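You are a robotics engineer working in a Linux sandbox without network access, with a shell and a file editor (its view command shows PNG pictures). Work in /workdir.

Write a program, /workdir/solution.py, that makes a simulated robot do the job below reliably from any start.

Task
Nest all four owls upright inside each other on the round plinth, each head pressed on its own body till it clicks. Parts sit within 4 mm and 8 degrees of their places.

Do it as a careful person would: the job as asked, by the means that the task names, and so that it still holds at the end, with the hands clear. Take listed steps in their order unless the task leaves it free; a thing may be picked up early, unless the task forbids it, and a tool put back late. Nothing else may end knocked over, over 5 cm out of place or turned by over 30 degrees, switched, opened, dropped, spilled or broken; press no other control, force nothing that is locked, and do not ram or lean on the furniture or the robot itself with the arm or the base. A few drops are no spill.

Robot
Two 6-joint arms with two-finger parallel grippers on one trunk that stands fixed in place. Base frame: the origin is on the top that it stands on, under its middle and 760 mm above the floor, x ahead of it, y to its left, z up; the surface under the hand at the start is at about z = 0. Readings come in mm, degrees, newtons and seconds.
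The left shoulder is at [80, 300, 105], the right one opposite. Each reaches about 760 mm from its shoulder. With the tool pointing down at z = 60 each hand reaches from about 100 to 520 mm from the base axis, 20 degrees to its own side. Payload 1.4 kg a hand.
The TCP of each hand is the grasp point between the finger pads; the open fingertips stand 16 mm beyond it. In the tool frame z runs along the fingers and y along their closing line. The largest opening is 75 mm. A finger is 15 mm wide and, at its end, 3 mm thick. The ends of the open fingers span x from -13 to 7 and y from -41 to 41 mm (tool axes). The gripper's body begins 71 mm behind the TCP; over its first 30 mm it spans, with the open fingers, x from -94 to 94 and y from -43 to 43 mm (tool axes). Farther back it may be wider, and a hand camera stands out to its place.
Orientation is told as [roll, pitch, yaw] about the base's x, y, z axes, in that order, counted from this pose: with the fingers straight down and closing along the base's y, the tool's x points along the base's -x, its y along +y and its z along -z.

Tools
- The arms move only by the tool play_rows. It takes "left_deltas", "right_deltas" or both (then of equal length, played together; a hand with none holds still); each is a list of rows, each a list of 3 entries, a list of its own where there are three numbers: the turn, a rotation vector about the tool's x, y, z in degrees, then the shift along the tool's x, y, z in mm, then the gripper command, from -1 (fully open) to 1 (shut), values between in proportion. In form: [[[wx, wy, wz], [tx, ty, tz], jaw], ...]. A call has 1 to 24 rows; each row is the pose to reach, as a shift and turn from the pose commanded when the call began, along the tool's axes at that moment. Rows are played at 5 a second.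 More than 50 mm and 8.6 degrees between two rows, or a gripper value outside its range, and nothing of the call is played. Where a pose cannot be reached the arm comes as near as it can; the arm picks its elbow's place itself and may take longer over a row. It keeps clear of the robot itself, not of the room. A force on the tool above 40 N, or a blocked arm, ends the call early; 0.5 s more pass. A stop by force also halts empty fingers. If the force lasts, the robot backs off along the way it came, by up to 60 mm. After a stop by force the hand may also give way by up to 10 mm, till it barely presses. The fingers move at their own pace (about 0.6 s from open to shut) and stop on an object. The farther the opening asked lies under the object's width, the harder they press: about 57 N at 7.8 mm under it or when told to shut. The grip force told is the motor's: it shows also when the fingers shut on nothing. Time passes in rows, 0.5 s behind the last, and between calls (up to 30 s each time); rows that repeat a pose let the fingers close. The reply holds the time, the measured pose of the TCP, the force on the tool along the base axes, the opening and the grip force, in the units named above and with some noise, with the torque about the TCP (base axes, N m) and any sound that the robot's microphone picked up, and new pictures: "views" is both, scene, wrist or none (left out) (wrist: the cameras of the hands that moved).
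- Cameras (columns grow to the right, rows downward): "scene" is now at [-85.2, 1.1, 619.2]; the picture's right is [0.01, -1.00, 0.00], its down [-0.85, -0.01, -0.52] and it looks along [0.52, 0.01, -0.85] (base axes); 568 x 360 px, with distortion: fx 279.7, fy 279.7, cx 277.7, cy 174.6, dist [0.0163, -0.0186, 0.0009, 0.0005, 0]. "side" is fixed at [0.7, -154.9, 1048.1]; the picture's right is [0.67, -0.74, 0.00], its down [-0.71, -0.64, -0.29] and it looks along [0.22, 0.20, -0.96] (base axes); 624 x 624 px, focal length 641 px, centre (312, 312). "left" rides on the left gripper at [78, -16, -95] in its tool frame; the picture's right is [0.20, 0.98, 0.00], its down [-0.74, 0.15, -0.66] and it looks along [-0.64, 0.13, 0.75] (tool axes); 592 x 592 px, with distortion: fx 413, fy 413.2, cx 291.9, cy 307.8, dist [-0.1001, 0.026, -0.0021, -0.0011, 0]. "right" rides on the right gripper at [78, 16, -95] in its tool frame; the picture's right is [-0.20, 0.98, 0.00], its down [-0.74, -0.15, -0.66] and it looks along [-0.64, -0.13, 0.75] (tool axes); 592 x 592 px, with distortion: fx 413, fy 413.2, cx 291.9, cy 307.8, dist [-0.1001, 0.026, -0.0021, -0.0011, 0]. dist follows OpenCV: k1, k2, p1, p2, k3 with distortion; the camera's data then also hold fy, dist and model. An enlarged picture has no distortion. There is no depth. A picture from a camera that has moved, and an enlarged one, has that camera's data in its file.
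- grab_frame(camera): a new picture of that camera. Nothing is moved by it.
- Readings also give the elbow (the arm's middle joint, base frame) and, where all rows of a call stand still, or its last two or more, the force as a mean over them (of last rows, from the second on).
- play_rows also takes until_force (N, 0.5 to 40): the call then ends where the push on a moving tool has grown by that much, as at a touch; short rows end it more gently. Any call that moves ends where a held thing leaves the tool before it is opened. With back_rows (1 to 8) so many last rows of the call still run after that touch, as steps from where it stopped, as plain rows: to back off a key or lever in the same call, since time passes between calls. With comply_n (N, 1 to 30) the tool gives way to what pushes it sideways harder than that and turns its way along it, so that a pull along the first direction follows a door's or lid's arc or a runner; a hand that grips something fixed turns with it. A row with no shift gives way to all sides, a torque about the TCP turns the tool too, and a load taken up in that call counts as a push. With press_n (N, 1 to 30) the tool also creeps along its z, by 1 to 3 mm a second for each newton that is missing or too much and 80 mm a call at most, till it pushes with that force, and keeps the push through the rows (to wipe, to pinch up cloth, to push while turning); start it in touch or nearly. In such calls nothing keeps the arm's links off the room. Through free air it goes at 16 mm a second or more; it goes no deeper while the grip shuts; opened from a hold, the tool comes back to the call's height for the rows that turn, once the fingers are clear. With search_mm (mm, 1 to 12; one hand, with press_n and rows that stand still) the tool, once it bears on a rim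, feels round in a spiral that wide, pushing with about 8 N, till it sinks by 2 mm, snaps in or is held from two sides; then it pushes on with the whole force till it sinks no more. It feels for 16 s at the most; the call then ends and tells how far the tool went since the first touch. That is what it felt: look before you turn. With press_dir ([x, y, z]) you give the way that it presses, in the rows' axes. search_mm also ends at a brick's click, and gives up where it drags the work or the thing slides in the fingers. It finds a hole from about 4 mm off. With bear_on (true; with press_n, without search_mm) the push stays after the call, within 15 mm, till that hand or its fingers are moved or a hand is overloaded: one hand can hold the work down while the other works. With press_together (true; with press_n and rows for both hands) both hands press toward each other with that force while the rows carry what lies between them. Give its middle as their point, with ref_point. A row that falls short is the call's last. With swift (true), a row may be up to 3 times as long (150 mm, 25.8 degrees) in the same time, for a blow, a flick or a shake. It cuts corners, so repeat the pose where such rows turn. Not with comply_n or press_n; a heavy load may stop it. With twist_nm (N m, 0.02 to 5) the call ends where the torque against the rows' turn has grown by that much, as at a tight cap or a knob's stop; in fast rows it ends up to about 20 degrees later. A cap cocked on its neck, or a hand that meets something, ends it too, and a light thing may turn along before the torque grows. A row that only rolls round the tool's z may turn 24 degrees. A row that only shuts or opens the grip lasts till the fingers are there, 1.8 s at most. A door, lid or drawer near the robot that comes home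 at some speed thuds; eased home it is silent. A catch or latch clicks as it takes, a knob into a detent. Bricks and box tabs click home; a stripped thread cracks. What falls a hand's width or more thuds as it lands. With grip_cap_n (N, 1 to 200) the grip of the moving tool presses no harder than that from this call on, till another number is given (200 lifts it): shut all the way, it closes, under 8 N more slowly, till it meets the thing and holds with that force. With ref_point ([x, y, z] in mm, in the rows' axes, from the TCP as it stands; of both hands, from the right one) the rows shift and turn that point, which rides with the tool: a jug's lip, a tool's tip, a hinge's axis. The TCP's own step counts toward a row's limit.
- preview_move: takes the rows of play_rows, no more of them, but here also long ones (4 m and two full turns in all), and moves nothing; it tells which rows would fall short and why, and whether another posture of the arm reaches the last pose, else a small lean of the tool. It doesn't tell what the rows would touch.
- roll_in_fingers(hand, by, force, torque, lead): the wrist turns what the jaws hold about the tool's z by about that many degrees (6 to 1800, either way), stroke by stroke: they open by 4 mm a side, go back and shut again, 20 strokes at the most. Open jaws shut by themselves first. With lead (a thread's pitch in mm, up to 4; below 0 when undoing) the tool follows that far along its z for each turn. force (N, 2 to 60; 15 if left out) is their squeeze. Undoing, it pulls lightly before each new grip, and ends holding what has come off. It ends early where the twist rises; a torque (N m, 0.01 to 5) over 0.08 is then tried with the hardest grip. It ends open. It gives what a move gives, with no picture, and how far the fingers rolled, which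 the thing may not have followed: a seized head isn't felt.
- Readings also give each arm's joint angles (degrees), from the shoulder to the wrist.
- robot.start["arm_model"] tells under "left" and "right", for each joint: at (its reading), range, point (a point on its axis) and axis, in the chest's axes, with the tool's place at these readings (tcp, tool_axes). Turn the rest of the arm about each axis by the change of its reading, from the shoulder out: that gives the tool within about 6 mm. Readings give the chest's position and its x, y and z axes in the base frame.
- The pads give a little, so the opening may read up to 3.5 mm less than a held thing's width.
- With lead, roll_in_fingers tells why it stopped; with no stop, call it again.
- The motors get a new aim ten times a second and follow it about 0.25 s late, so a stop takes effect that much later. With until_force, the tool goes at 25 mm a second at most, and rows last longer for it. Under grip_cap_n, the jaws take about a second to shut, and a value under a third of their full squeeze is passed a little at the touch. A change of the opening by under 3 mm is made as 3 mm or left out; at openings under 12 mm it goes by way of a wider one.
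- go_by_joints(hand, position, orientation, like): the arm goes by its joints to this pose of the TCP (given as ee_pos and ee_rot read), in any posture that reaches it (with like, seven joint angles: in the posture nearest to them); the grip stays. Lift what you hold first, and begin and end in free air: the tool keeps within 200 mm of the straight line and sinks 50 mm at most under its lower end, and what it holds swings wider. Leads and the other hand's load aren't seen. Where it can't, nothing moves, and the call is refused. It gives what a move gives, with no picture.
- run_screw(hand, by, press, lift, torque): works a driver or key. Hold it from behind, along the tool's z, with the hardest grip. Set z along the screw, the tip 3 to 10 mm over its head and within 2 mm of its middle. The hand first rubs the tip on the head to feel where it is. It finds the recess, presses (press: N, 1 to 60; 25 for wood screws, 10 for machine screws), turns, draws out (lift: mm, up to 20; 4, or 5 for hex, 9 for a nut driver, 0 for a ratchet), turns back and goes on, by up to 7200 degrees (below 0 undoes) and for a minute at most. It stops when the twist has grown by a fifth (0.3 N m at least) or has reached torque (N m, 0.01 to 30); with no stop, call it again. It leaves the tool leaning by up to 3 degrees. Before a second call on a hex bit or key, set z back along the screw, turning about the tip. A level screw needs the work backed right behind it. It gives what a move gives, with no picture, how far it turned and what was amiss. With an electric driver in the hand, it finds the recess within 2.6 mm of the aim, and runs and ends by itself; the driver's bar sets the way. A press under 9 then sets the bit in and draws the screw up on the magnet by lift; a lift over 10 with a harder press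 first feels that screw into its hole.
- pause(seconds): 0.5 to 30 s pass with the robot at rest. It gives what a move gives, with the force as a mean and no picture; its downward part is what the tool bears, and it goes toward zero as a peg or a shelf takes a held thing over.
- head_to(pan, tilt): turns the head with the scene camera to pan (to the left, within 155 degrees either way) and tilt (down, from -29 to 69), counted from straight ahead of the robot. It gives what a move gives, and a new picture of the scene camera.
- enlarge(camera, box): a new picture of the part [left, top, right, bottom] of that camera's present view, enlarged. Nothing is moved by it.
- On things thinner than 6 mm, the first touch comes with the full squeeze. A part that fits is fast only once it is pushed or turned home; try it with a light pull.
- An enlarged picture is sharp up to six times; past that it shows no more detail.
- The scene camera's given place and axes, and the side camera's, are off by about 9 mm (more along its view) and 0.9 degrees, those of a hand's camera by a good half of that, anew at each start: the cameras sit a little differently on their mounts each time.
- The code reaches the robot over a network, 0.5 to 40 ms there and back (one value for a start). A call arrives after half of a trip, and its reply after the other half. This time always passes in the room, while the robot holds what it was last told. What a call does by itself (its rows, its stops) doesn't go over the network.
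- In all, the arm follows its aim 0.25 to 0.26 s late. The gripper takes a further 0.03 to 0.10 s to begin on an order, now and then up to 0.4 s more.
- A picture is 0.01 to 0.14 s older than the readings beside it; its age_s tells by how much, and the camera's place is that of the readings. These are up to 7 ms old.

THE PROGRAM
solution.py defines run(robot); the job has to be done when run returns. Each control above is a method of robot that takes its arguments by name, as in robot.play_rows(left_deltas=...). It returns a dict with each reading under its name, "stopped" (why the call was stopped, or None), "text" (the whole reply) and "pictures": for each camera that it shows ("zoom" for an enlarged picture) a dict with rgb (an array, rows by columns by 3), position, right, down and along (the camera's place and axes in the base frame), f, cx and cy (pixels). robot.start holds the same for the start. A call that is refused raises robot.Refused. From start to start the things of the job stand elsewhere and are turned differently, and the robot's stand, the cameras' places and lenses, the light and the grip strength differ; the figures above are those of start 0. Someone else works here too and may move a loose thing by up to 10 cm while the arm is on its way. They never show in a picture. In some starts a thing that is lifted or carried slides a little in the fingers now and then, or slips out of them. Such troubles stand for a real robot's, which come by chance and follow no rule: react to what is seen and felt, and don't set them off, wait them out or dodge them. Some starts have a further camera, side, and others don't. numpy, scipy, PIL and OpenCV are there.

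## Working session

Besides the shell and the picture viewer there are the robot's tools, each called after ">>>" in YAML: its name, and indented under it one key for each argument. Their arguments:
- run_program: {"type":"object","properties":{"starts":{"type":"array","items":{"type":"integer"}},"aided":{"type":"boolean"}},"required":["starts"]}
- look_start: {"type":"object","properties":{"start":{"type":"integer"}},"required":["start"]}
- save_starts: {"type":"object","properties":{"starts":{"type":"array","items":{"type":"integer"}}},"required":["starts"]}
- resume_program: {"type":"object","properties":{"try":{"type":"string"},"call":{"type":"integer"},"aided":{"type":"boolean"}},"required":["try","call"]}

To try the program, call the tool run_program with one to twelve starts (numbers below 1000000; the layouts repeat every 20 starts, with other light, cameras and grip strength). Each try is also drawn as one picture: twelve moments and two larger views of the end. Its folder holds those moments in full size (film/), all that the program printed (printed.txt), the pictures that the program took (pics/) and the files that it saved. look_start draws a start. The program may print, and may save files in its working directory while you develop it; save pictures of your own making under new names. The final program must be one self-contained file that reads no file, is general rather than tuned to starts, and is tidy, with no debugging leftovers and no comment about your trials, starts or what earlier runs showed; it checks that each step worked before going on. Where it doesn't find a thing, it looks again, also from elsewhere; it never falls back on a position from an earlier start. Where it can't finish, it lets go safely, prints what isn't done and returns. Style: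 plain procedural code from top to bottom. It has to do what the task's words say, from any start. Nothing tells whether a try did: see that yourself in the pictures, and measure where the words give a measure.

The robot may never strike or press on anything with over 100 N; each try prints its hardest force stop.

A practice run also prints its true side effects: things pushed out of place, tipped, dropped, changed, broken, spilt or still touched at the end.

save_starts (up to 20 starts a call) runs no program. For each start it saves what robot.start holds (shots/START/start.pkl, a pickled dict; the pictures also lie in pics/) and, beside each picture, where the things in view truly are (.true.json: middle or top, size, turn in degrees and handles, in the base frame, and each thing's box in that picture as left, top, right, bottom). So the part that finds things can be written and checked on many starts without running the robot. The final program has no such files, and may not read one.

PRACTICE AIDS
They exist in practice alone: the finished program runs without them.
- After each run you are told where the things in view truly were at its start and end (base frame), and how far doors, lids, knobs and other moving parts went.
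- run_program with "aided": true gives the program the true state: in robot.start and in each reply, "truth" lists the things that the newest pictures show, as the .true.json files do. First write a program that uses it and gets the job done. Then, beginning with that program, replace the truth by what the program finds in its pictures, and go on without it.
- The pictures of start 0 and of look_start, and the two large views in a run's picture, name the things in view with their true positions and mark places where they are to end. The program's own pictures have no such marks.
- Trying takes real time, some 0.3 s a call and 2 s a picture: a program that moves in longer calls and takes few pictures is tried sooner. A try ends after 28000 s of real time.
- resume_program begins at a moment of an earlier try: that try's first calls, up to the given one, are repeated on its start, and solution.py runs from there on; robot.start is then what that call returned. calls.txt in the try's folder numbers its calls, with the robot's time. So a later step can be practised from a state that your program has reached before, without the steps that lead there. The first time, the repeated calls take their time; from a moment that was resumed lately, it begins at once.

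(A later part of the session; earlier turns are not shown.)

View /tmp/w/m.png

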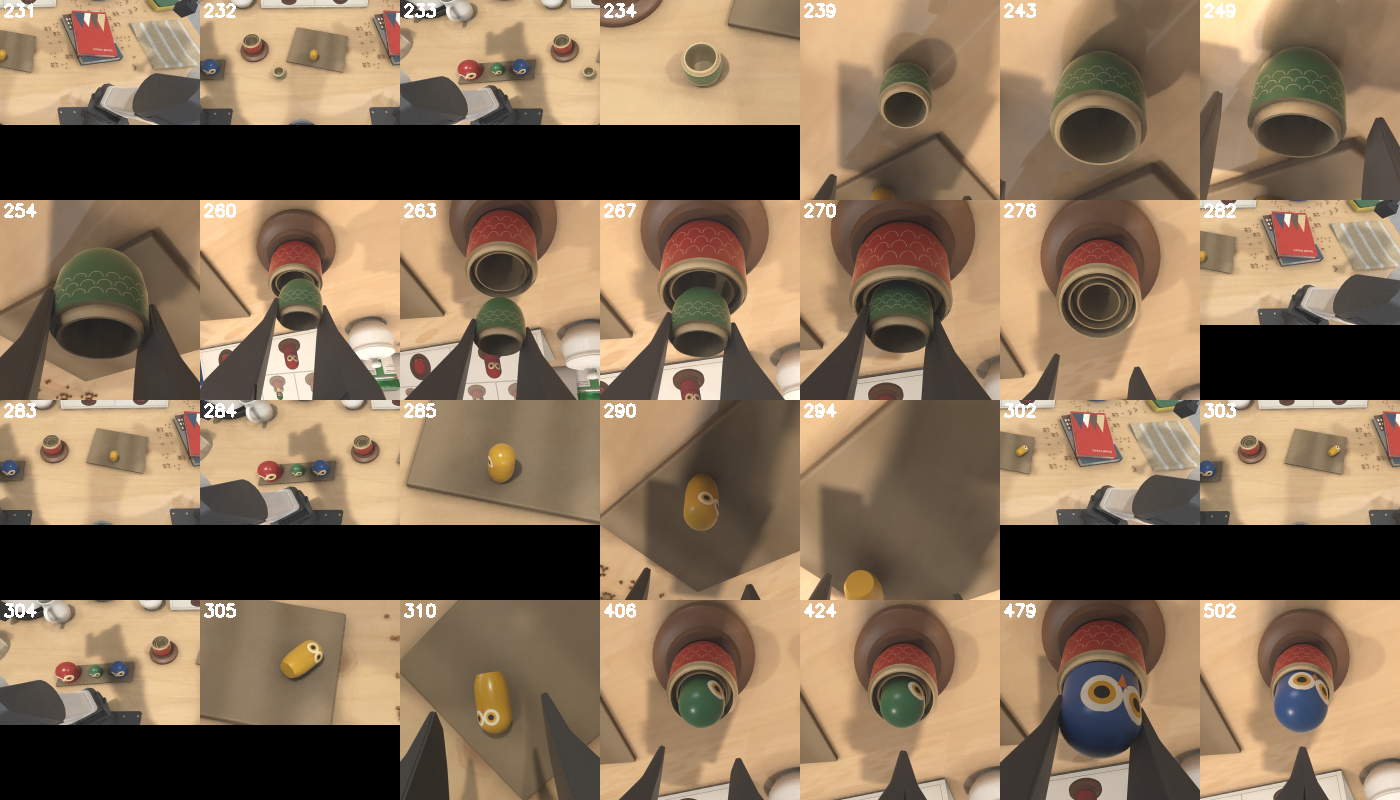

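>>> run_program:
  starts: [1301,1322,1343,1364,1385,1406,1427,1448,1469,1490,1512,1536]

```text
start 1301: the program ran to its end; ended at 517 s after 621 calls; force stops 0; side effects: none; picture: runs/041_start1301/film.png
truly, at the start (base frame, mm): large owl body middle [385.0, -252.0, 30.0], turned 170.0 degrees; medium owl body middle [299.0, -147.0, 28.0], turned -16.0 degrees; small owl body middle [240.0, -259.0, 24.0], turned -30.0 degrees; baby owl middle [240.0, -321.0, 30.0], turned 90.0 degrees; large owl head middle [236.0, 245.0, 35.0], turned -122.0 degrees; medium owl head middle [189.0, 86.0, 27.0], turned 87.0 degrees; small owl head middle [235.0, 150.0, 25.0], turned -87.0 degrees; milk jug middle [445.0, 355.0, 50.0], turned -170.0 degrees; owl body board middle [300.0, -235.0, 4.0], turned -90.0 degrees; leaflet middle [586.0, -270.0, 133.0], turned -89.0 degrees; teapot lid middle [599.0, 233.0, 129.0], turned 110.0 degrees; teapot middle [600.0, 230.0, 59.0], turned 110.0 degrees; owl head board middle [235.0, 156.0, 4.0], turned -87.0 degrees; kettle middle [507.0, 503.0, 114.0], turned 165.0 degrees; kettle lid middle [534.0, 496.0, 215.0], turned to -0.0 degrees (shut 0.0, open 82.0); kettle base middle [537.0, 495.0, 12.0], turned 165.0 degrees
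truly, at the end (base frame, mm): large owl body middle [300.0, -41.0, 37.0], turned 164.0 degrees; medium owl body middle [300.0, -41.0, 37.0], turned -54.0 degrees; small owl body middle [299.0, -40.0, 37.0], turned -30.0 degrees; baby owl middle [299.0, -40.0, 47.0], turned 165.0 degrees; large owl head middle [300.0, -41.0, 84.0], turned 165.0 degrees; medium owl head middle [300.0, -41.0, 75.0], turned 103.0 degrees; small owl head middle [299.0, -40.0, 66.0], turned -116.0 degrees; water jug middle [290.0, 570.0, 105.0], turned 110.0 degrees; kettle lid middle [534.0, 496.0, 215.0], turned to -0.0 degrees (shut 0.0, open 82.0); poetry book middle [350.0, -560.0, 33.0], turned 85.0 degrees; travel book middle [350.0, -560.0, 12.0], turned 98.0 degrees; milk jug middle [445.0, 355.0, 50.0], turned -170.0 degrees; kettle middle [507.0, 503.0, 114.0], turned 165.0 degrees; owl body board middle [300.0, -235.0, 4.0], turned -90.0 degrees; leaflet middle [586.0, -270.0, 133.0], turned -89.0 degrees; kettle switch middle [509.0, 603.0, 38.0], turned to 0.0 degrees (shut 0.0, open 14.0)
truly, parts that move: kettle lid turns from 0 (shut) to 82 (open) degrees: -0 at the start, -0 to -0 on the way, -0 at the end; kettle switch turns from 0 (shut) to 14 (open) degrees: 0 at the start, 0 to 0 on the way, 0 at the end
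large body: the right arm stopped: stopped in row 7 (right hand): the held thing left the tool; the commanded pose is now the measured one
medium body: the right arm stopped: stopped in row 6 (right hand): the held thing left the tool; the commanded pose is now the measured one
All four owls are nested, and each head has clicked.

start 1322: the program ran to its end; ended at 456 s after 598 calls; force stops 0; side effects: none; picture: runs/041_start1322/film.png
truly, at the start (base frame, mm): large owl body middle [288.0, -382.0, 32.0], turned 159.0 degrees; medium owl body middle [222.0, -306.0, 28.0], turned 91.0 degrees; small owl body middle [324.0, -242.0, 24.0], turned 10.0 degrees; baby owl middle [209.0, -359.0, 30.0], turned -97.0 degrees; large owl head middle [155.0, 238.0, 31.0], turned 142.0 degrees; medium owl head middle [205.0, 18.0, 30.0], turned 144.0 degrees; small owl head middle [169.0, 142.0, 25.0], turned 12.0 degrees; milk jug middle [395.0, 305.0, 50.0], turned -170.0 degrees; leaflet middle [544.0, -309.0, 133.0], turned -89.0 degrees; kettle middle [457.0, 453.0, 114.0], turned 165.0 degrees; owl body board middle [259.0, -314.0, 4.0], turned -97.0 degrees; teapot lid middle [549.0, 183.0, 129.0], turned 110.0 degrees; kettle lid middle [484.0, 446.0, 215.0], turned to -0.0 degrees (shut 0.0, open 82.0); kettle base middle [487.0, 445.0, 12.0], turned 165.0 degrees; teapot middle [550.0, 180.0, 59.0], turned 110.0 degrees; water jug middle [240.0, 520.0, 105.0], turned 110.0 degrees
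truly, at the end (base frame, mm): large owl body middle [251.0, -89.0, 37.0], turned -138.0 degrees; medium owl body middle [251.0, -89.0, 37.0], turned 94.0 degrees; small owl body middle [251.0, -90.0, 37.0], turned 49.0 degrees; baby owl middle [251.0, -89.0, 47.0], turned 23.0 degrees; large owl head middle [251.0, -89.0, 84.0], turned 77.0 degrees; medium owl head middle [251.0, -89.0, 75.0], turned 144.0 degrees; small owl head middle [251.0, -90.0, 66.0], turned -13.0 degrees; kettle lid middle [484.0, 446.0, 215.0], turned to -0.0 degrees (shut 0.0, open 82.0); water jug middle [240.0, 520.0, 105.0], turned 110.0 degrees; kettle middle [457.0, 453.0, 114.0], turned 165.0 degrees; milk jug middle [395.0, 305.0, 50.0], turned -170.0 degrees; owl body board middle [259.0, -314.0, 4.0], turned -97.0 degrees; poetry book middle [300.0, -610.0, 33.0], turned 85.0 degrees; travel book middle [300.0, -610.0, 12.0], turned 98.0 degrees; kettle switch middle [459.0, 553.0, 38.0], turned to 0.0 degrees (shut 0.0, open 14.0); leaflet middle [544.0, -309.0, 133.0], turned -89.0 degrees
truly, parts that move: kettle lid turns from 0 (shut) to 82 (open) degrees: -0 at the start, -0 to -0 on the way, -0 at the end; kettle switch turns from 0 (shut) to 14 (open) degrees: 0 at the start, 0 to 0 on the way, 0 at the end
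All four owls are nested, and each head has clicked.

start 1343: the program ran to its end; ended at 661 s after 905 calls; force stops 0; side effects: none; picture: runs/041_start1343/film.png
truly, at the start (base frame, mm): large owl body middle [318.0, -263.0, 32.0], turned -21.0 degrees; medium owl body middle [221.0, -150.0, 28.0], turned -111.0 degrees; small owl body middle [325.0, -187.0, 24.0], turned 84.0 degrees; baby owl middle [130.0, -215.0, 12.0], turned -70.0 degrees; large owl head middle [187.0, 240.0, 35.0], turned -90.0 degrees; medium owl head middle [187.0, 87.0, 30.0], turned -90.0 degrees; small owl head middle [201.0, 176.0, 25.0], turned -99.0 degrees; milk jug middle [395.0, 355.0, 50.0], turned -170.0 degrees; leaflet middle [554.0, -252.0, 133.0], turned -93.0 degrees; teapot lid middle [549.0, 233.0, 129.0], turned 110.0 degrees; teapot middle [550.0, 230.0, 59.0], turned 110.0 degrees; owl body board middle [256.0, -225.0, 4.0], turned -84.0 degrees; kettle middle [457.0, 503.0, 114.0], turned 165.0 degrees; kettle lid middle [484.0, 496.0, 215.0], turned to -0.0 degrees (shut 0.0, open 82.0); kettle base middle [487.0, 495.0, 12.0], turned 165.0 degrees; owl head board middle [187.0, 165.0, 4.0], turned -90.0 degrees
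truly, at the end (base frame, mm): large owl body middle [250.0, -40.0, 37.0], turned 40.0 degrees; medium owl body middle [251.0, -40.0, 37.0], turned 107.0 degrees; small owl body middle [251.0, -41.0, 37.0], turned 114.0 degrees; baby owl middle [251.0, -41.0, 47.0], turned -5.0 degrees; large owl head middle [250.0, -40.0, 84.0], turned -163.0 degrees; medium owl head middle [251.0, -40.0, 75.0], turned -91.0 degrees; small owl head middle [251.0, -41.0, 66.0], turned -70.0 degrees; kettle lid middle [484.0, 496.0, 215.0], turned to -0.0 degrees (shut 0.0, open 82.0); water jug middle [240.0, 570.0, 105.0], turned 110.0 degrees; kettle middle [457.0, 503.0, 114.0], turned 165.0 degrees; milk jug middle [395.0, 355.0, 50.0], turned -170.0 degrees; poetry book middle [300.0, -560.0, 33.0], turned 85.0 degrees; travel book middle [300.0, -560.0, 12.0], turned 98.0 degrees; owl body board middle [256.0, -225.0, 4.0], turned -84.0 degrees; teapot lid middle [549.0, 233.0, 129.0], turned 110.0 degrees; kettle switch middle [459.0, 603.0, 38.0], turned to 0.0 degrees (shut 0.0, open 14.0)
truly, parts that move: kettle lid turns from 0 (shut) to 82 (open) degrees: -0 at the start, -0 to -0 on the way, -0 at the end; kettle switch turns from 0 (shut) to 14 (open) degrees: 0 at the start, 0 to 0 on the way, 0 at the end
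medium body: the right arm stopped: stopped in row 1 (right hand): the held thing left the tool; the commanded pose is now the measured one
medium body: it is not in its place
medium body: the medium body is not where it was
medium body: it is not in its place
medium body: the medium body is not where it was
medium body: it is not in its place
medium body: the medium body is not where it was
medium body: it is not in its place
medium body: the medium body is not where it was
medium body: it is not in its place
baby: the baby is not where it was
All four owls are nested, and each head has clicked.

start 1364: the program ran to its end; ended at 357 s after 348 calls; force stops 0; side effects: none; picture: runs/041_start1364/film.png
truly, at the start (base frame, mm): large owl body middle [204.0, -392.0, 29.0], turned -12.0 degrees; medium owl body middle [209.0, -221.0, 28.0], turned 89.0 degrees; small owl body middle [304.0, -274.0, 24.0], turned 104.0 degrees; baby owl middle [203.0, -291.0, 30.0], turned -93.0 degrees; large owl head middle [142.0, 207.0, 32.0], turned 9.0 degrees; medium owl head middle [213.0, 37.0, 30.0], turned 116.0 degrees; small owl head middle [187.0, 109.0, 25.0], turned -90.0 degrees; milk jug middle [395.0, 305.0, 50.0], turned -170.0 degrees; leaflet middle [527.0, -295.0, 133.0], turned -93.0 degrees; kettle middle [457.0, 453.0, 114.0], turned 165.0 degrees; owl body board middle [262.0, -282.0, 4.0], turned -90.0 degrees; teapot lid middle [549.0, 183.0, 129.0], turned 110.0 degrees; kettle lid middle [484.0, 446.0, 215.0], turned to -0.0 degrees (shut 0.0, open 82.0); kettle base middle [487.0, 445.0, 12.0], turned 165.0 degrees; teapot middle [550.0, 180.0, 59.0], turned 110.0 degrees; water jug middle [240.0, 520.0, 105.0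], turned 110.0 degrees
truly, at the end (base frame, mm): large owl body middle [249.0, -90.0, 37.0], turned 104.0 degrees; medium owl body middle [249.0, -90.0, 37.0], turned 147.0 degrees; small owl body middle [250.0, -91.0, 37.0], turned 146.0 degrees; baby owl middle [316.0, -94.0, 12.0], turned -156.0 degrees; large owl head middle [142.0, 207.0, 32.0], turned 9.0 degrees; medium owl head middle [213.0, 37.0, 30.0], turned 116.0 degrees; small owl head middle [187.0, 109.0, 25.0], turned -90.0 degrees; kettle lid middle [484.0, 446.0, 215.0], turned to -0.0 degrees (shut 0.0, open 82.0); water jug middle [240.0, 520.0, 105.0], turned 110.0 degrees; kettle middle [457.0, 453.0, 114.0], turned 165.0 degrees; milk jug middle [395.0, 305.0, 50.0], turned -170.0 degrees; kettle switch middle [459.0, 553.0, 38.0], turned to 0.0 degrees (shut 0.0, open 14.0); poetry book middle [300.0, -610.0, 33.0], turned 85.0 degrees; owl body board middle [262.0, -282.0, 4.0], turned -90.0 degrees; kettle base middle [487.0, 445.0, 12.0], turned 165.0 degrees; travel book middle [300.0, -610.0, 12.0], turned 98.0 degrees
truly, parts that move: kettle lid turns from 0 (shut) to 82 (open) degrees: -0 at the start, -0 to -0 on the way, -0 at the end; kettle switch turns from 0 (shut) to 14 (open) degrees: 0 at the start, 0 to 0 on the way, 0 at the end
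large body: the right arm stopped: stopped in row 5 (right hand): the held thing left the tool; the commanded pose is now the measured one
baby: the baby is not where it was
baby: the right arm stopped: stopped in row 5 (right hand): the held thing left the tool; the commanded pose is now the measured one
baby: no grip reaches the baby
baby: no grip reaches the baby
baby: no grip reaches the baby
baby: no grip reaches the baby
baby: no grip reaches the baby
baby: no grip reaches the baby
baby: no grip reaches the baby
baby: no grip reaches the baby
baby: no grip reaches the baby
baby: no grip reaches the baby
baby: no grip reaches the baby
baby: no grip reaches the baby
baby: no grip reaches the baby
baby: no grip reaches the baby
Not done: baby, small head, medium head, large head

start 1385: the program ran to its end; ended at 664 s after 791 calls; force stops 1, the hardest at 40 N; side effects: none; picture: runs/041_start1385/film.png
truly, at the start (base frame, mm): large owl body middle [329.0, -316.0, 32.0], turned 113.0 degrees; medium owl body middle [238.0, -216.0, 28.0], turned 85.0 degrees; small owl body middle [356.0, -213.0, 24.0], turned -113.0 degrees; baby owl middle [249.0, -312.0, 30.0], turned -23.0 degrees; large owl head middle [250.0, 267.0, 35.0], turned 38.0 degrees; medium owl head middle [249.0, 100.0, 30.0], turned 76.0 degrees; small owl head middle [227.0, 173.0, 25.0], turned 47.0 degrees; milk jug middle [445.0, 355.0, 50.0], turned -170.0 degrees; owl body board middle [303.0, -222.0, 4.0], turned -90.0 degrees; leaflet middle [594.0, -251.0, 133.0], turned -85.0 degrees; teapot lid middle [599.0, 233.0, 129.0], turned 110.0 degrees; teapot middle [600.0, 230.0, 59.0], turned 110.0 degrees; owl head board middle [239.0, 167.0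, 4.0], turned -91.0 degrees; kettle middle [507.0, 503.0, 114.0], turned 165.0 degrees; kettle base middle [537.0, 495.0, 12.0], turned 165.0 degrees; poetry book middle [350.0, -560.0, 33.0], turned 85.0 degrees
truly, at the end (base frame, mm): large owl body middle [300.0, -41.0, 37.0], turned -145.0 degrees; medium owl body middle [300.0, -41.0, 37.0], turned 135.0 degrees; small owl body middle [300.0, -40.0, 37.0], turned -81.0 degrees; baby owl middle [300.0, -41.0, 47.0], turned 57.0 degrees; large owl head middle [300.0, -41.0, 84.0], turned -21.0 degrees; medium owl head middle [300.0, -41.0, 75.0], turned 90.0 degrees; small owl head middle [300.0, -40.0, 66.0], turned 21.0 degrees; water jug middle [290.0, 570.0, 105.0], turned 110.0 degrees; kettle lid middle [534.0, 496.0, 215.0], turned to -0.0 degrees (shut 0.0, open 82.0); milk jug middle [445.0, 355.0, 50.0], turned -170.0 degrees; poetry book middle [350.0, -560.0, 33.0], turned 85.0 degrees; kettle middle [507.0, 503.0, 114.0], turned 165.0 degrees; travel book middle [350.0, -560.0, 12.0], turned 98.0 degrees; owl body board middle [303.0, -222.0, 4.0], turned -90.0 degrees; kettle switch middle [509.0, 603.0, 38.0], turned to 0.0 degrees (shut 0.0, open 14.0); owl head board middle [239.0, 167.0, 4.0], turned -91.0 degrees
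truly, parts that move: kettle lid turns from 0 (shut) to 82 (open) degrees: -0 at the start, -0 to -0 on the way, -0 at the end; kettle switch turns from 0 (shut) to 14 (open) degrees: 0 at the start, 0 to 0 on the way, 0 at the end
large body: the right arm stopped: stopped in row 6 (right hand): the held thing left the tool; the commanded pose is now the measured one
large body: the fingers did not close on the large body
large body: the right arm stopped: stopped in row 2 (right hand): the force on the tool passed its limit at 40 N (the readings are from after the stop); the commanded pose is now the measured one
large body: the right hand has no way there
medium head: it is not in its place
All four owls are nested, and each head has clicked.

start 1406: the program ran to its end; ended at 408 s after 508 calls; force stops 0; side effects: none; picture: runs/041_start1406/film.png
truly, at the start (base frame, mm): large owl body middle [380.0, -316.0, 32.0], turned 24.0 degrees; medium owl body middle [246.0, -203.0, 28.0], turned 146.0 degrees; small owl body middle [308.0, -126.0, 19.0], turned -17.0 degrees; baby owl middle [264.0, -319.0, 30.0], turned -134.0 degrees; large owl head middle [276.0, 255.0, 33.0], turned 159.0 degrees; medium owl head middle [250.0, 49.0, 28.0], turned -148.0 degrees; small owl head middle [231.0, 159.0, 25.0], turned -91.0 degrees; milk jug middle [445.0, 355.0, 50.0], turned -170.0 degrees; owl body board middle [309.0, -236.0, 4.0], turned -92.0 degrees; leaflet middle [585.0, -265.0, 133.0], turned -88.0 degrees; teapot lid middle [599.0, 233.0, 129.0], turned 110.0 degrees; teapot middle [600.0, 230.0, 59.0], turned 110.0 degrees; kettle middle [507.0, 503.0, 114.0], turned 165.0 degrees; owl head board middle [231.0,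 165.0, 4.0], turned -91.0 degrees; kettle base middle [537.0, 495.0, 12.0], turned 165.0 degrees; poetry book middle [350.0, -560.0, 33.0], turned 85.0 degrees
truly, at the end (base frame, mm): large owl body middle [300.0, -40.0, 37.0], turned 69.0 degrees; medium owl body middle [300.0, -40.0, 37.0], turned 152.0 degrees; small owl body middle [300.0, -40.0, 37.0], turned -50.0 degrees; baby owl middle [299.0, -40.0, 47.0], turned -76.0 degrees; large owl head middle [300.0, -40.0, 84.0], turned 101.0 degrees; medium owl head middle [300.0, -40.0, 75.0], turned -149.0 degrees; small owl head middle [300.0, -40.0, 66.0], turned -122.0 degrees; water jug middle [290.0, 570.0, 105.0], turned 110.0 degrees; kettle lid middle [534.0, 496.0, 215.0], turned to -0.0 degrees (shut 0.0, open 82.0); poetry book middle [350.0, -560.0, 33.0], turned 85.0 degrees; milk jug middle [445.0, 355.0, 50.0], turned -170.0 degrees; kettle middle [507.0, 503.0, 114.0], turned 165.0 degrees; travel book middle [350.0, -560.0, 12.0], turned 98.0 degrees; owl body board middle [309.0, -236.0, 4.0], turned -92.0 degrees; leaflet middle [585.0, -265.0, 133.0], turned -88.0 degrees; kettle switch middle [509.0, 603.0, 38.0], turned to 0.0 degrees (shut 0.0, open 14.0)
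truly, parts that move: kettle lid turns from 0 (shut) to 82 (open) degrees: -0 at the start, -0 to -0 on the way, -0 at the end; kettle switch turns from 0 (shut) to 14 (open) degrees: 0 at the start, 0 to 0 on the way, 0 at the end
All four owls are nested, and each head has clicked.

start 1427: the program ran to its end; ended at 419 s after 555 calls; force stops 0; side effects: none; picture: runs/041_start1427/film.png
truly, at the start (base frame, mm): large owl body middle [343.0, -313.0, 32.0], turned 154.0 degrees; medium owl body middle [272.0, -171.0, 28.0], turned -23.0 degrees; small owl body middle [367.0, -126.0, 20.0], turned -143.0 degrees; baby owl middle [235.0, -316.0, 30.0], turned 6.0 degrees; large owl head middle [206.0, 232.0, 35.0], turned -170.0 degrees; medium owl head middle [190.0, 78.0, 27.0], turned -41.0 degrees; small owl head middle [261.0, 153.0, 25.0], turned -56.0 degrees; milk jug middle [445.0, 355.0, 50.0], turned -170.0 degrees; owl body board middle [300.0, -235.0, 4.0], turned -90.0 degrees; teapot lid middle [599.0, 233.0, 129.0], turned 110.0 degrees; leaflet middle [618.0, -263.0, 133.0], turned -99.0 degrees; teapot middle [600.0, 230.0, 59.0], turned 110.0 degrees; owl head board middle [237.0, 165.0, 4.0], turned -90.0 degrees; kettle middle [507.0, 503.0, 114.0], turned 165.0 degrees; kettle base middle [537.0, 495.0, 12.0], turned 165.0 degrees; water jug middle [290.0, 570.0, 105.0], turned 110.0 degrees
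truly, at the end (base frame, mm): large owl body middle [300.0, -40.0, 37.0], turned -159.0 degrees; medium owl body middle [300.0, -41.0, 37.0], turned -25.0 degrees; small owl body middle [300.0, -41.0, 37.0], turned -155.0 degrees; baby owl middle [300.0, -40.0, 47.0], turned 20.0 degrees; large owl head middle [300.0, -40.0, 84.0], turned 100.0 degrees; medium owl head middle [300.0, -41.0, 75.0], turned 9.0 degrees; small owl head middle [300.0, -41.0, 66.0], turned -86.0 degrees; water jug middle [290.0, 570.0, 105.0], turned 110.0 degrees; kettle lid middle [534.0, 496.0, 215.0], turned to -0.0 degrees (shut 0.0, open 82.0); poetry book middle [350.0, -560.0, 33.0], turned 85.0 degrees; milk jug middle [445.0, 355.0, 50.0], turned -170.0 degrees; travel book middle [350.0, -560.0, 12.0], turned 98.0 degrees; kettle middle [507.0, 503.0, 114.0], turned 165.0 degrees; owl body board middle [300.0, -235.0, 4.0], turned -90.0 degrees; owl head board middle [237.0, 165.0, 4.0], turned -90.0 degrees; kettle switch middle [509.0, 603.0, 38.0], turned to 0.0 degrees (shut 0.0, open 14.0)
truly, parts that move: kettle lid turns from 0 (shut) to 82 (open) degrees: -0 at the start, -0 to -0 on the way, -0 at the end; kettle switch turns from 0 (shut) to 14 (open) degrees: 0 at the start, 0 to 0 on the way, 0 at the end
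baby: the right arm stopped: out of reach
All four owls are nested, and each head has clicked.

start 1448: the program ran to its end; ended at 442 s after 578 calls; force stops 0; side effects: none; picture: runs/041_start1448/film.png
truly, at the start (base frame, mm): large owl body middle [333.0, -385.0, 30.0], turned -33.0 degrees; medium owl body middle [155.0, -230.0, 26.0], turned -68.0 degrees; small owl body middle [278.0, -257.0, 24.0], turned 41.0 degrees; baby owl middle [207.0, -377.0, 30.0], turned -42.0 degrees; large owl head middle [211.0, 192.0, 35.0], turned -113.0 degrees; medium owl head middle [187.0, 37.0, 30.0], turned -90.0 degrees; small owl head middle [167.0, 118.0, 25.0], turned 82.0 degrees; milk jug middle [395.0, 305.0, 50.0], turned -170.0 degrees; leaflet middle [530.0, -318.0, 133.0], turned -90.0 degrees; kettle middle [457.0, 453.0, 114.0], turned 165.0 degrees; owl body board middle [250.0, -285.0, 4.0], turned -90.0 degrees; teapot lid middle [549.0, 183.0, 129.0], turned 110.0 degrees; kettle lid middle [484.0, 446.0, 215.0], turned to -0.0 degrees (shut 0.0, open 82.0); kettle base middle [487.0, 445.0, 12.0], turned 165.0 degrees; teapot middle [550.0, 180.0, 59.0], turned 110.0 degrees; water jug middle [240.0, 520.0, 105.0], turned 110.0 degrees
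truly, at the end (base frame, mm): large owl body middle [250.0, -91.0, 37.0], turned 27.0 degrees; medium owl body middle [250.0, -90.0, 37.0], turned -132.0 degrees; small owl body middle [249.0, -91.0, 37.0], turned 72.0 degrees; baby owl middle [249.0, -91.0, 47.0], turned 62.0 degrees; large owl head middle [250.0, -91.0, 84.0], turned -174.0 degrees; medium owl head middle [250.0, -90.0, 75.0], turned -89.0 degrees; small owl head middle [249.0, -91.0, 66.0], turned 66.0 degrees; kettle lid middle [484.0, 446.0, 215.0], turned to -0.0 degrees (shut 0.0, open 82.0); water jug middle [240.0, 520.0, 105.0], turned 110.0 degrees; kettle middle [457.0, 453.0, 114.0], turned 165.0 degrees; owl body board middle [250.0, -285.0, 4.0], turned -90.0 degrees; poetry book middle [300.0, -610.0, 33.0], turned 85.0 degrees; milk jug middle [395.0, 305.0, 50.0], turned -170.0 degrees; leaflet middle [530.0, -318.0, 133.0], turned -90.0 degrees; travel book middle [300.0, -610.0, 12.0], turned 98.0 degrees; kettle switch middle [459.0, 553.0, 38.0], turned to 0.0 degrees (shut 0.0, open 14.0)
truly, parts that move: kettle lid turns from 0 (shut) to 82 (open) degrees: -0 at the start, -0 to -0 on the way, -0 at the end; kettle switch turns from 0 (shut) to 14 (open) degrees: 0 at the start, 0 to 0 on the way, 0 at the end
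All four owls are nested, and each head has clicked.

start 1469: the program ran to its end; ended at 449 s after 544 calls; force stops 0; side effects: none; picture: runs/041_start1469/film.png
truly, at the start (base frame, mm): large owl body middle [318.0, -315.0, 32.0], turned 88.0 degrees; medium owl body middle [301.0, -150.0, 28.0], turned -14.0 degrees; small owl body middle [330.0, -234.0, 24.0], turned 92.0 degrees; baby owl middle [410.0, -222.0, 12.0], turned -94.0 degrees; large owl head middle [261.0, 286.0, 32.0], turned -80.0 degrees; medium owl head middle [245.0, 44.0, 27.0], turned 89.0 degrees; small owl head middle [214.0, 192.0, 25.0], turned -58.0 degrees; milk jug middle [445.0, 355.0, 50.0], turned -170.0 degrees; owl body board middle [300.0, -235.0, 4.0], turned -90.0 degrees; leaflet middle [582.0, -283.0, 133.0], turned -89.0 degrees; teapot lid middle [599.0, 233.0, 129.0], turned 110.0 degrees; teapot middle [600.0, 230.0, 59.0], turned 110.0 degrees; owl head board middle [230.0, 166.0, 4.0], turned -95.0 degrees; kettle middle [507.0, 503.0, 114.0], turned 165.0 degrees; kettle base middle [537.0, 495.0, 12.0], turned 165.0 degrees; poetry book middle [350.0, -560.0, 33.0], turned 85.0 degrees
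truly, at the end (base frame, mm): large owl body middle [301.0, -40.0, 37.0], turned 148.0 degrees; medium owl body middle [301.0, -40.0, 37.0], turned -1.0 degrees; small owl body middle [301.0, -40.0, 37.0], turned 126.0 degrees; baby owl middle [302.0, -39.0, 47.0], turned 8.0 degrees; large owl head middle [301.0, -40.0, 84.0], turned -155.0 degrees; medium owl head middle [301.0, -40.0, 75.0], turned 90.0 degrees; small owl head middle [301.0, -40.0, 66.0], turned -103.0 degrees; water jug middle [290.0, 570.0, 105.0], turned 110.0 degrees; kettle lid middle [534.0, 496.0, 215.0], turned to -0.0 degrees (shut 0.0, open 82.0); milk jug middle [445.0, 355.0, 50.0], turned -170.0 degrees; poetry book middle [350.0, -560.0, 33.0], turned 85.0 degrees; kettle middle [507.0, 503.0, 114.0], turned 165.0 degrees; travel book middle [350.0, -560.0, 12.0], turned 98.0 degrees; owl body board middle [300.0, -235.0, 4.0], turned -90.0 degrees; kettle switch middle [509.0, 603.0, 38.0], turned to 0.0 degrees (shut 0.0, open 14.0); owl head board middle [230.0, 166.0, 4.0], turned -94.0 degrees
truly, parts that move: kettle lid turns from 0 (shut) to 82 (open) degrees: -0 at the start, -0 to -0 on the way, -0 at the end; kettle switch turns from 0 (shut) to 14 (open) degrees: 0 at the start, 0 to 0 on the way, 0 at the end
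All four owls are nested, and each head has clicked.

start 1490: the program ran to its end; ended at 428 s after 520 calls; force stops 0; side effects: none; picture: runs/041_start1490/film.png
truly, at the start (base frame, mm): large owl body middle [337.0, -407.0, 30.0], turned -45.0 degrees; medium owl body middle [181.0, -318.0, 28.0], turned -164.0 degrees; small owl body middle [311.0, -241.0, 18.0], turned -163.0 degrees; baby owl middle [196.0, -405.0, 30.0], turned -139.0 degrees; large owl head middle [192.0, 131.0, 35.0], turned -110.0 degrees; medium owl head middle [183.0, -34.0, 30.0], turned -83.0 degrees; small owl head middle [164.0, 21.0, 25.0], turned -72.0 degrees; milk jug middle [395.0, 255.0, 50.0], turned -170.0 degrees; poetry book middle [300.0, -660.0, 33.0], turned 85.0 degrees; travel book middle [300.0, -660.0, 12.0], turned 98.0 degrees; teapot lid middle [549.0, 133.0, 129.0], turned 110.0 degrees; kettle middle [457.0, 403.0, 114.0], turned 165.0 degrees; teapot middle [550.0, 130.0, 59.0], turned 110.0 degrees; kettle lid middle [484.0, 396.0, 215.0], turned to -0.0 degrees (shut 0.0, open 82.0); kettle base middle [487.0, 395.0, 12.0], turned 165.0 degrees; water jug middle [240.0, 470.0, 105.0], turned 110.0 degrees
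truly, at the end (base frame, mm): large owl body middle [250.0, -139.0, 37.0], turned 3.0 degrees; medium owl body middle [250.0, -139.0, 37.0], turned -73.0 degrees; small owl body middle [251.0, -139.0, 37.0], turned -174.0 degrees; baby owl middle [250.0, -140.0, 47.0], turned -16.0 degrees; large owl head middle [250.0, -139.0, 84.0], turned -125.0 degrees; medium owl head middle [250.0, -139.0, 75.0], turned -106.0 degrees; small owl head middle [251.0, -139.0, 66.0], turned -58.0 degrees; kettle lid middle [484.0, 396.0, 215.0], turned to -0.0 degrees (shut 0.0, open 82.0); water jug middle [240.0, 470.0, 105.0], turned 110.0 degrees; kettle middle [457.0, 403.0, 114.0], turned 165.0 degrees; owl body board middle [250.0, -367.0, 4.0], turned -88.0 degrees; kettle switch middle [459.0, 503.0, 38.0], turned to 0.0 degrees (shut 0.0, open 14.0); milk jug middle [395.0, 255.0, 50.0], turned -170.0 degrees; poetry book middle [300.0, -660.0, 33.0], turned 85.0 degrees; leaflet middle [568.0, -354.0, 133.0], turned -87.0 degrees; travel book middle [300.0, -660.0, 12.0], turned 98.0 degrees
truly, parts that move: kettle lid turns from 0 (shut) to 82 (open) degrees: -0 at the start, -0 to -0 on the way, -0 at the end; kettle switch turns from 0 (shut) to 14 (open) degrees: 0 at the start, 0 to 0 on the way, 0 at the end
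All four owls are nested, and each head has clicked.

start 1512: the program ran to its end; ended at 402 s after 498 calls; force stops 0; side effects: none; picture: runs/041_start1512/film.png
truly, at the start (base frame, mm): large owl body middle [226.0, -429.0, 32.0], turned 106.0 degrees; medium owl body middle [189.0, -302.0, 28.0], turned -106.0 degrees; small owl body middle [279.0, -304.0, 24.0], turned 3.0 degrees; baby owl middle [208.0, -205.0, 12.0], turned 0.0 degrees; large owl head middle [218.0, 168.0, 32.0], turned -132.0 degrees; medium owl head middle [192.0, -46.0, 30.0], turned 21.0 degrees; small owl head middle [153.0, 49.0, 25.0], turned 116.0 degrees; milk jug middle [395.0, 255.0, 50.0], turned -170.0 degrees; leaflet middle [578.0, -351.0, 133.0], turned -94.0 degrees; owl body board middle [257.0, -336.0, 4.0], turned -83.0 degrees; teapot lid middle [549.0, 133.0, 129.0], turned 110.0 degrees; kettle middle [457.0, 403.0, 114.0], turned 165.0 degrees; teapot middle [550.0, 130.0, 59.0], turned 110.0 degrees; kettle lid middle [484.0, 396.0, 215.0], turned to -0.0 degrees (shut 0.0, open 82.0); kettle base middle [487.0, 395.0, 12.0], turned 165.0 degrees; owl plinth middle [250.0, -140.0, 9.0], turned -90.0 degrees
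truly, at the end (base frame, mm): large owl body middle [250.0, -141.0, 37.0], turned -164.0 degrees; medium owl body middle [249.0, -141.0, 37.0], turned -31.0 degrees; small owl body middle [250.0, -141.0, 37.0], turned 47.0 degrees; baby owl middle [249.0, -142.0, 47.0], turned -91.0 degrees; large owl head middle [250.0, -141.0, 84.0], turned 169.0 degrees; medium owl head middle [249.0, -141.0, 75.0], turned -8.0 degrees; small owl head middle [250.0, -141.0, 66.0], turned 134.0 degrees; kettle lid middle [484.0, 396.0, 215.0], turned to -0.0 degrees (shut 0.0, open 82.0); water jug middle [240.0, 470.0, 105.0], turned 110.0 degrees; kettle middle [457.0, 403.0, 114.0], turned 165.0 degrees; owl body board middle [257.0, -336.0, 4.0], turned -83.0 degrees; kettle switch middle [459.0, 503.0, 38.0], turned to 0.0 degrees (shut 0.0, open 14.0); poetry book middle [300.0, -660.0, 33.0], turned 85.0 degrees; milk jug middle [395.0, 255.0, 50.0], turned -170.0 degrees; leaflet middle [578.0, -351.0, 133.0], turned -94.0 degrees; travel book middle [300.0, -660.0, 12.0], turned 98.0 degrees
truly, parts that move: kettle lid turns from 0 (shut) to 82 (open) degrees: -0 at the start, -0 to -0 on the way, -0 at the end; kettle switch turns from 0 (shut) to 14 (open) degrees: 0 at the start, 0 to 0 on the way, 0 at the end
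All four owls are nested, and each head has clicked.

start 1536: the program ran to its end; ended at 428 s after 549 calls; force stops 0; side effects: none; picture: runs/041_start1536/film.png
truly, at the start (base frame, mm): large owl body middle [257.0, -140.0, 32.0], turned -77.0 degrees; medium owl body middle [274.0, 33.0, 28.0], turned -46.0 degrees; small owl body middle [408.0, -88.0, 18.0], turned -81.0 degrees; baby owl middle [261.0, -41.0, 30.0], turned 175.0 degrees; large owl head middle [212.0, 440.0, 35.0], turned -86.0 degrees; medium owl head middle [223.0, 287.0, 30.0], turned -86.0 degrees; small owl head middle [218.0, 359.0, 25.0], turned -86.0 degrees; poetry book middle [350.0, -360.0, 33.0], turned 85.0 degrees; travel book middle [350.0, -360.0, 12.0], turned 98.0 degrees; sugar bowl lid middle [530.0, 230.0, 76.0], turned 90.0 degrees; sugar bowl middle [530.0, 230.0, 33.0], turned 90.0 degrees; owl plinth middle [300.0, 160.0, 9.0], turned -90.0 degrees; owl head board middle [217.0, 365.0, 4.0], turned -86.0 degrees; teapot lid middle [599.0, 433.0, 129.0], turned 110.0 degrees; teapot middle [600.0, 430.0, 59.0], turned 110.0 degrees; milk jug middle [445.0, 555.0, 50.0], turned -170.0 degrees
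truly, at the end (base frame, mm): large owl body middle [300.0, 159.0, 37.0], turned -52.0 degrees; medium owl body middle [300.0, 159.0, 37.0], turned -33.0 degrees; small owl body middle [300.0, 159.0, 37.0], turned 45.0 degrees; baby owl middle [300.0, 158.0, 47.0], turned -158.0 degrees; large owl head middle [300.0, 159.0, 84.0], turned -175.0 degrees; medium owl head middle [300.0, 159.0, 75.0], turned -149.0 degrees; small owl head middle [300.0, 159.0, 66.0], turned -180.0 degrees; poetry book middle [350.0, -360.0, 33.0], turned 85.0 degrees; travel book middle [350.0, -360.0, 12.0], turned 98.0 degrees; owl head board middle [217.0, 365.0, 4.0], turned -86.0 degrees; milk jug middle [445.0, 555.0, 50.0], turned -170.0 degrees; kettle lid middle [534.0, 696.0, 215.0], turned to -0.0 degrees (shut 0.0, open 82.0); teapot lid middle [599.0, 433.0, 129.0], turned 110.0 degrees; napkin middle [329.0, -640.0, 2.0], its own corners [[437.0, -734.0, 1.0], [437.0, -728.0, 2.0], [430.0, -730.0, 3.0], [427.0, -733.0, 4.0]], 26% lying open; water jug middle [290.0, 770.0, 105.0], turned 110.0 degrees; sugar bowl lid middle [530.0, 230.0, 76.0], turned 90.0 degrees
truly, parts that move: kettle lid turns from 0 (shut) to 82 (open) degrees: -0 at the start, -0 to -0 on the way, -0 at the end
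large body: the large body sits badly in the fingers
All four owls are nested, and each head has clicked.
```

```bash
cd /workdir; md5sum solution.py; ls runs | tail -3; cp -r dev /tmp/w/dev_041; cp solution.py /tmp/w/solution_041.py; P=runs/041_start1364/pics; ls $P | grep png | sed 's/_zoom.png//; s/.png//' | tr '\n' ' ' | cut -c1-900; echo; tail -130 runs/041_start1364/calls.txt | awk '{printf "%s:%s:%s ", $1,$2,substr($4,1,4)}' | cut -c1-1500
```

```text
fbf159654e090f0b28fe2a53404ef5b6  solution.py
041_start1490
041_start1512
041_start1536
000_left 000_right 000_scene 000_side 009_left 016_right 020_right 023_right 030_scene 031 032 033 034 036 042 046 052 067_scene 068 069 070 071 073 079 083 087 097 103 106 116 126 132 138 143_scene 144 145 146 147 153 157 160 165 172 174 177 179 184 187 193 198_scene 199 200 201 202 207 212 216 226 232 234 240 244 247 253 258_scene 259 260 261 262 267 271 278_scene 279 280 281 282 287 291 296 300 309_scene 310 311 312 313 314_scene 315 316 317 318 319_scene 320 321 322 323 324_scene 325 326 327 328 329_scene 330 331 332 333 334_scene 335 336 337 338 339_scene 340 341 342 343 344_scene 345 346 347 348 349_scene 350 351 352 353 354_scene 355 356 357 358 359_scene 360 361 362 363 364_scene 365 366 367 368 369_scene 370 371 372 373 374_scene 375 376 377 378 

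219:186.4:play 220:187.2:play 221:187.2:enla 222:188.1:play 223:189.0:play 224:190.4:play 225:190.5:prev 226:191.4:play 227:191.4:enla 228:191.8:prev 229:194.9:play 230:195.7:go_b 231:196.7:head 232:196.8:enla 233:196.8:enla 234:196.9:enla 235:199.3:enla 236:199.7:prev 237:199.8:prev 238:199.8:prev 239:202.2:play 240:202.2:enla 241:202.5:prev 242:202.6:prev 243:203.7:play 244:203.8:enla 245:204.0:prev 246:204.9:play 247:205.0:prev 248:207.3:play 249:208.1:go_b 250:209.1:head 251:209.2:enla 252:209.2:enla 253:209.3:enla 254:211.8:enla 255:215.1:prev 256:215.1:prev 257:215.2:prev 258:217.8:play 259:217.8:enla 260:218.2:prev 261:218.2:prev 262:219.4:play 263:219.4:enla 264:220.3:play 265:221.3:play 266:222.0:play 267:222.1:enla 268:222.9:play 269:224.6:play 270:226.6:play 271:226.6:enla 272:226.8:prev 273:228.6:play 274:229.3:play 275:230.3:play 276:230.3:prev 277:233.1:play 278:233.9:go_b 279:234.9:head 280:235.0:enla 281:235.0:enla 282:235.1:enla 283:237.6:enla 284:243.3:head 285:243.4:enla 286:243.4:enla 287:243.5:enla 288:246.1:enla 289:251.9:head 290:252.0:enla 291:252.0:enla 292:252.1:enla 293:254.5:enla 294:260.5:head 295:260.6:enla 296:260.6:enla 297:260.7:enla 298:263.3:enla 299:269.4:head 300:269.4:enla 301:269.5:enla 302:269.5:enla 303:272.1:enla 304:278.1:head 305:278.1:enla 306:278.2:enla 307:278.2:enla 308:280.7:enla 309:287.0:head 310:287.0:enla 311:287.1:enla 312:287.1:enla 313:290.4:enla 314:297.5:head 315:297.6:enla 316:297.6:enla 317:297.7:enla 318:300.3:enla 
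```

View /workdir/runs/041_start1364/film.png

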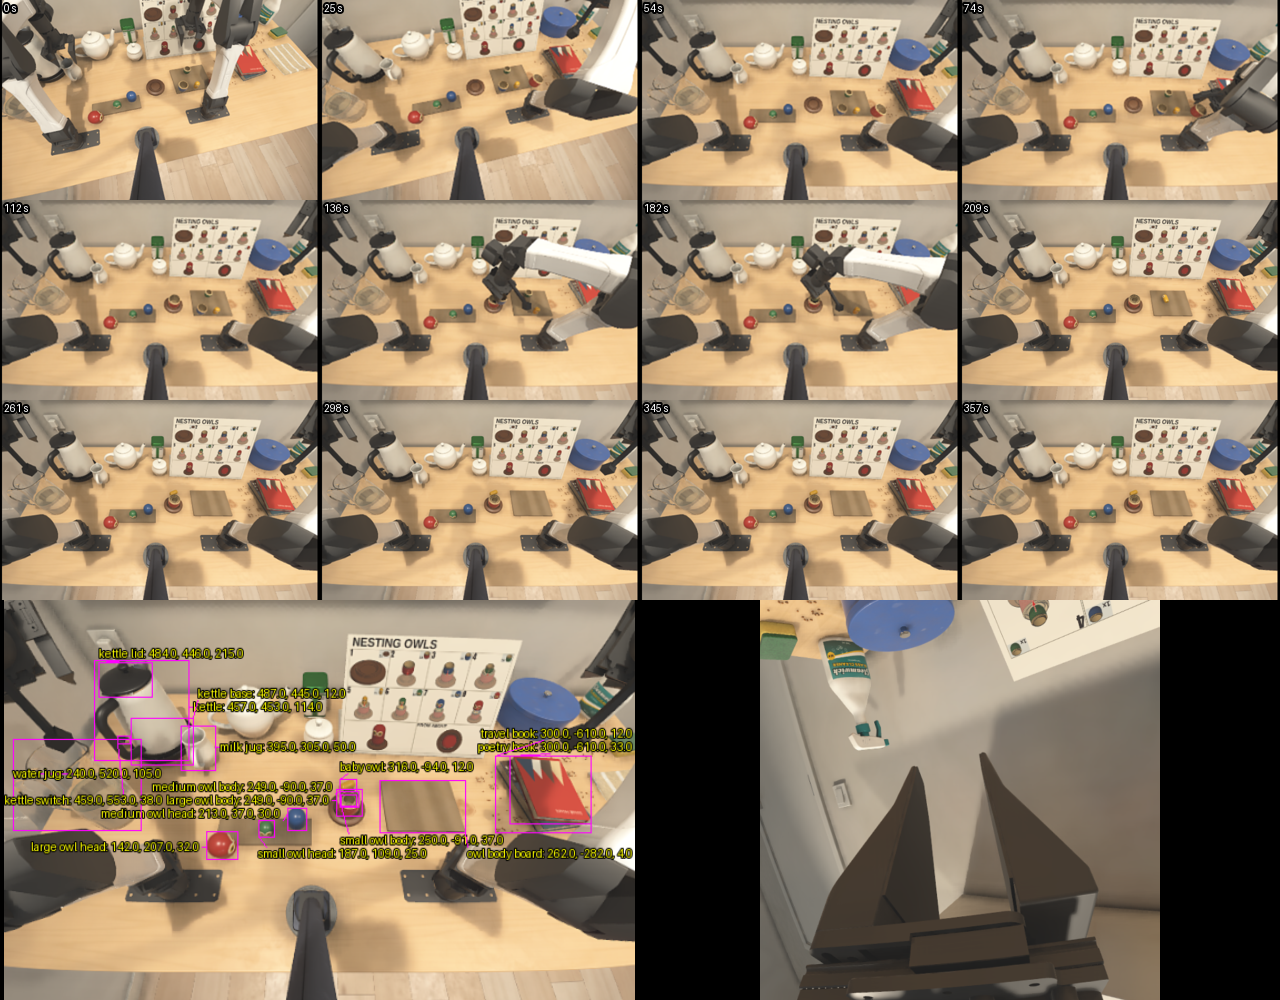

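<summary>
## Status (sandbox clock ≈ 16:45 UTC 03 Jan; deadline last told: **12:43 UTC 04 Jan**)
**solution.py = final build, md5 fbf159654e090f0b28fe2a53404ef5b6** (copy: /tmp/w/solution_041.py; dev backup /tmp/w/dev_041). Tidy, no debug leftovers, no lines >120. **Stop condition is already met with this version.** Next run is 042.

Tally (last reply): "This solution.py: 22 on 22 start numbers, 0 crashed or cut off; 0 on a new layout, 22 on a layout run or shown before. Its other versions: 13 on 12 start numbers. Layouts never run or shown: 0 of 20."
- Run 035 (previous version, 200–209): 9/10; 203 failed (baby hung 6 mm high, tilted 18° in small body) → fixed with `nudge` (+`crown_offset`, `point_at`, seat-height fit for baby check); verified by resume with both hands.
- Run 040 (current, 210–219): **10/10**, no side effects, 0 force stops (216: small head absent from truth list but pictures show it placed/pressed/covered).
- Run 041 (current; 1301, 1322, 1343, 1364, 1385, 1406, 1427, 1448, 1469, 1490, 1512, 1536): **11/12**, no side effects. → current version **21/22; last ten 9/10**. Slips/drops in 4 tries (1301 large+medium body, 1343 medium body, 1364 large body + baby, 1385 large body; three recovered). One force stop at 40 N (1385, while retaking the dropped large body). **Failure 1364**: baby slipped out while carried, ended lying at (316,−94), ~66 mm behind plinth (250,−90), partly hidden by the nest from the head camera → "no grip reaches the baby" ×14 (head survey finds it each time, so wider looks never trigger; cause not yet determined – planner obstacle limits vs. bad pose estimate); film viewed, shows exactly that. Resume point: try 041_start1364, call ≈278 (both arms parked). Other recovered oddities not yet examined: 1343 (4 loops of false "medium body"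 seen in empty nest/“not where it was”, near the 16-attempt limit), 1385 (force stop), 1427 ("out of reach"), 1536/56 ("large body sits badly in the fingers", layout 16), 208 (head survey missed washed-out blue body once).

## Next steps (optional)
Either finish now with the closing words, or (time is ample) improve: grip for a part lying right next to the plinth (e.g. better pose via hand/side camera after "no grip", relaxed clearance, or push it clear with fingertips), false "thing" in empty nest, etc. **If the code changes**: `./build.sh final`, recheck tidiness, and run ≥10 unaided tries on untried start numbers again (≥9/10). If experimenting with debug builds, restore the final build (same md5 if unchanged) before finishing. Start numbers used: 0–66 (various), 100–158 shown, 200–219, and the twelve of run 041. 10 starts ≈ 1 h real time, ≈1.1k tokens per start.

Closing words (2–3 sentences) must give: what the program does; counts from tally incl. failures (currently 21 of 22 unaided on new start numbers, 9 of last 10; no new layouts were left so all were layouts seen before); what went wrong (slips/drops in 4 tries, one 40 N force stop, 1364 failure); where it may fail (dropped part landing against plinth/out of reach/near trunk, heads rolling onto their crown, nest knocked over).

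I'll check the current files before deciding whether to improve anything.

```bash
cd /workdir; md5sum solution.py /tmp/w/solution_041.py; wc -l solution.py dev/*.py; ls runs | tail -15
```

```text
fbf159654e090f0b28fe2a53404ef5b6  solution.py
fbf159654e090f0b28fe2a53404ef5b6  /tmp/w/solution_041.py
  1884 solution.py
    82 dev/a1.py
    15 dev/b1.py
    40 dev/b2.py
    18 dev/b3.py
    49 dev/base0.py
    30 dev/chaos.py
    18 dev/colstat.py
    10 dev/data.py
    15 dev/dry.py
    22 dev/e1.py
    30 dev/e2.py
    39 dev/e3.py
    43 dev/e4.py
    86 dev/e5.py
    55 dev/e6.py
    27 dev/ik0.py
    24 dev/j1.py
    18 dev/j2.py
    15 dev/j3.py
    16 dev/j4.py
    16 dev/j5.py
    24 dev/kin.py
     8 dev/ld.py
    40 dev/lib.py
     4 dev/mo.py
    13 dev/mont.py
   510 dev/p1_see.py
   204 dev/p2_arm.py
   236 dev/p3_look.py
   309 dev/p4_plan.py
   653 dev/p5_job.py
    55 dev/p9_debug.py
    19 dev/scat.py
    19 dev/t1.py
    15 dev/t2.py
     6 dev/t3.py
     9 dev/t4.py
    13 dev/t5.py
    65 dev/t6.py
    19 dev/t7.py
   174 dev/v0.py
   257 dev/v1.py
   268 dev/v2.py
    28 dev/ws.py
    23 dev/x_body.py
  5523 total
040_start217
040_start218
040_start219
041_start1301
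041_start1322
041_start1343
041_start1364
041_start1385
041_start1406
041_start1427
041_start1448
041_start1469
041_start1490
041_start1512
041_start1536
```

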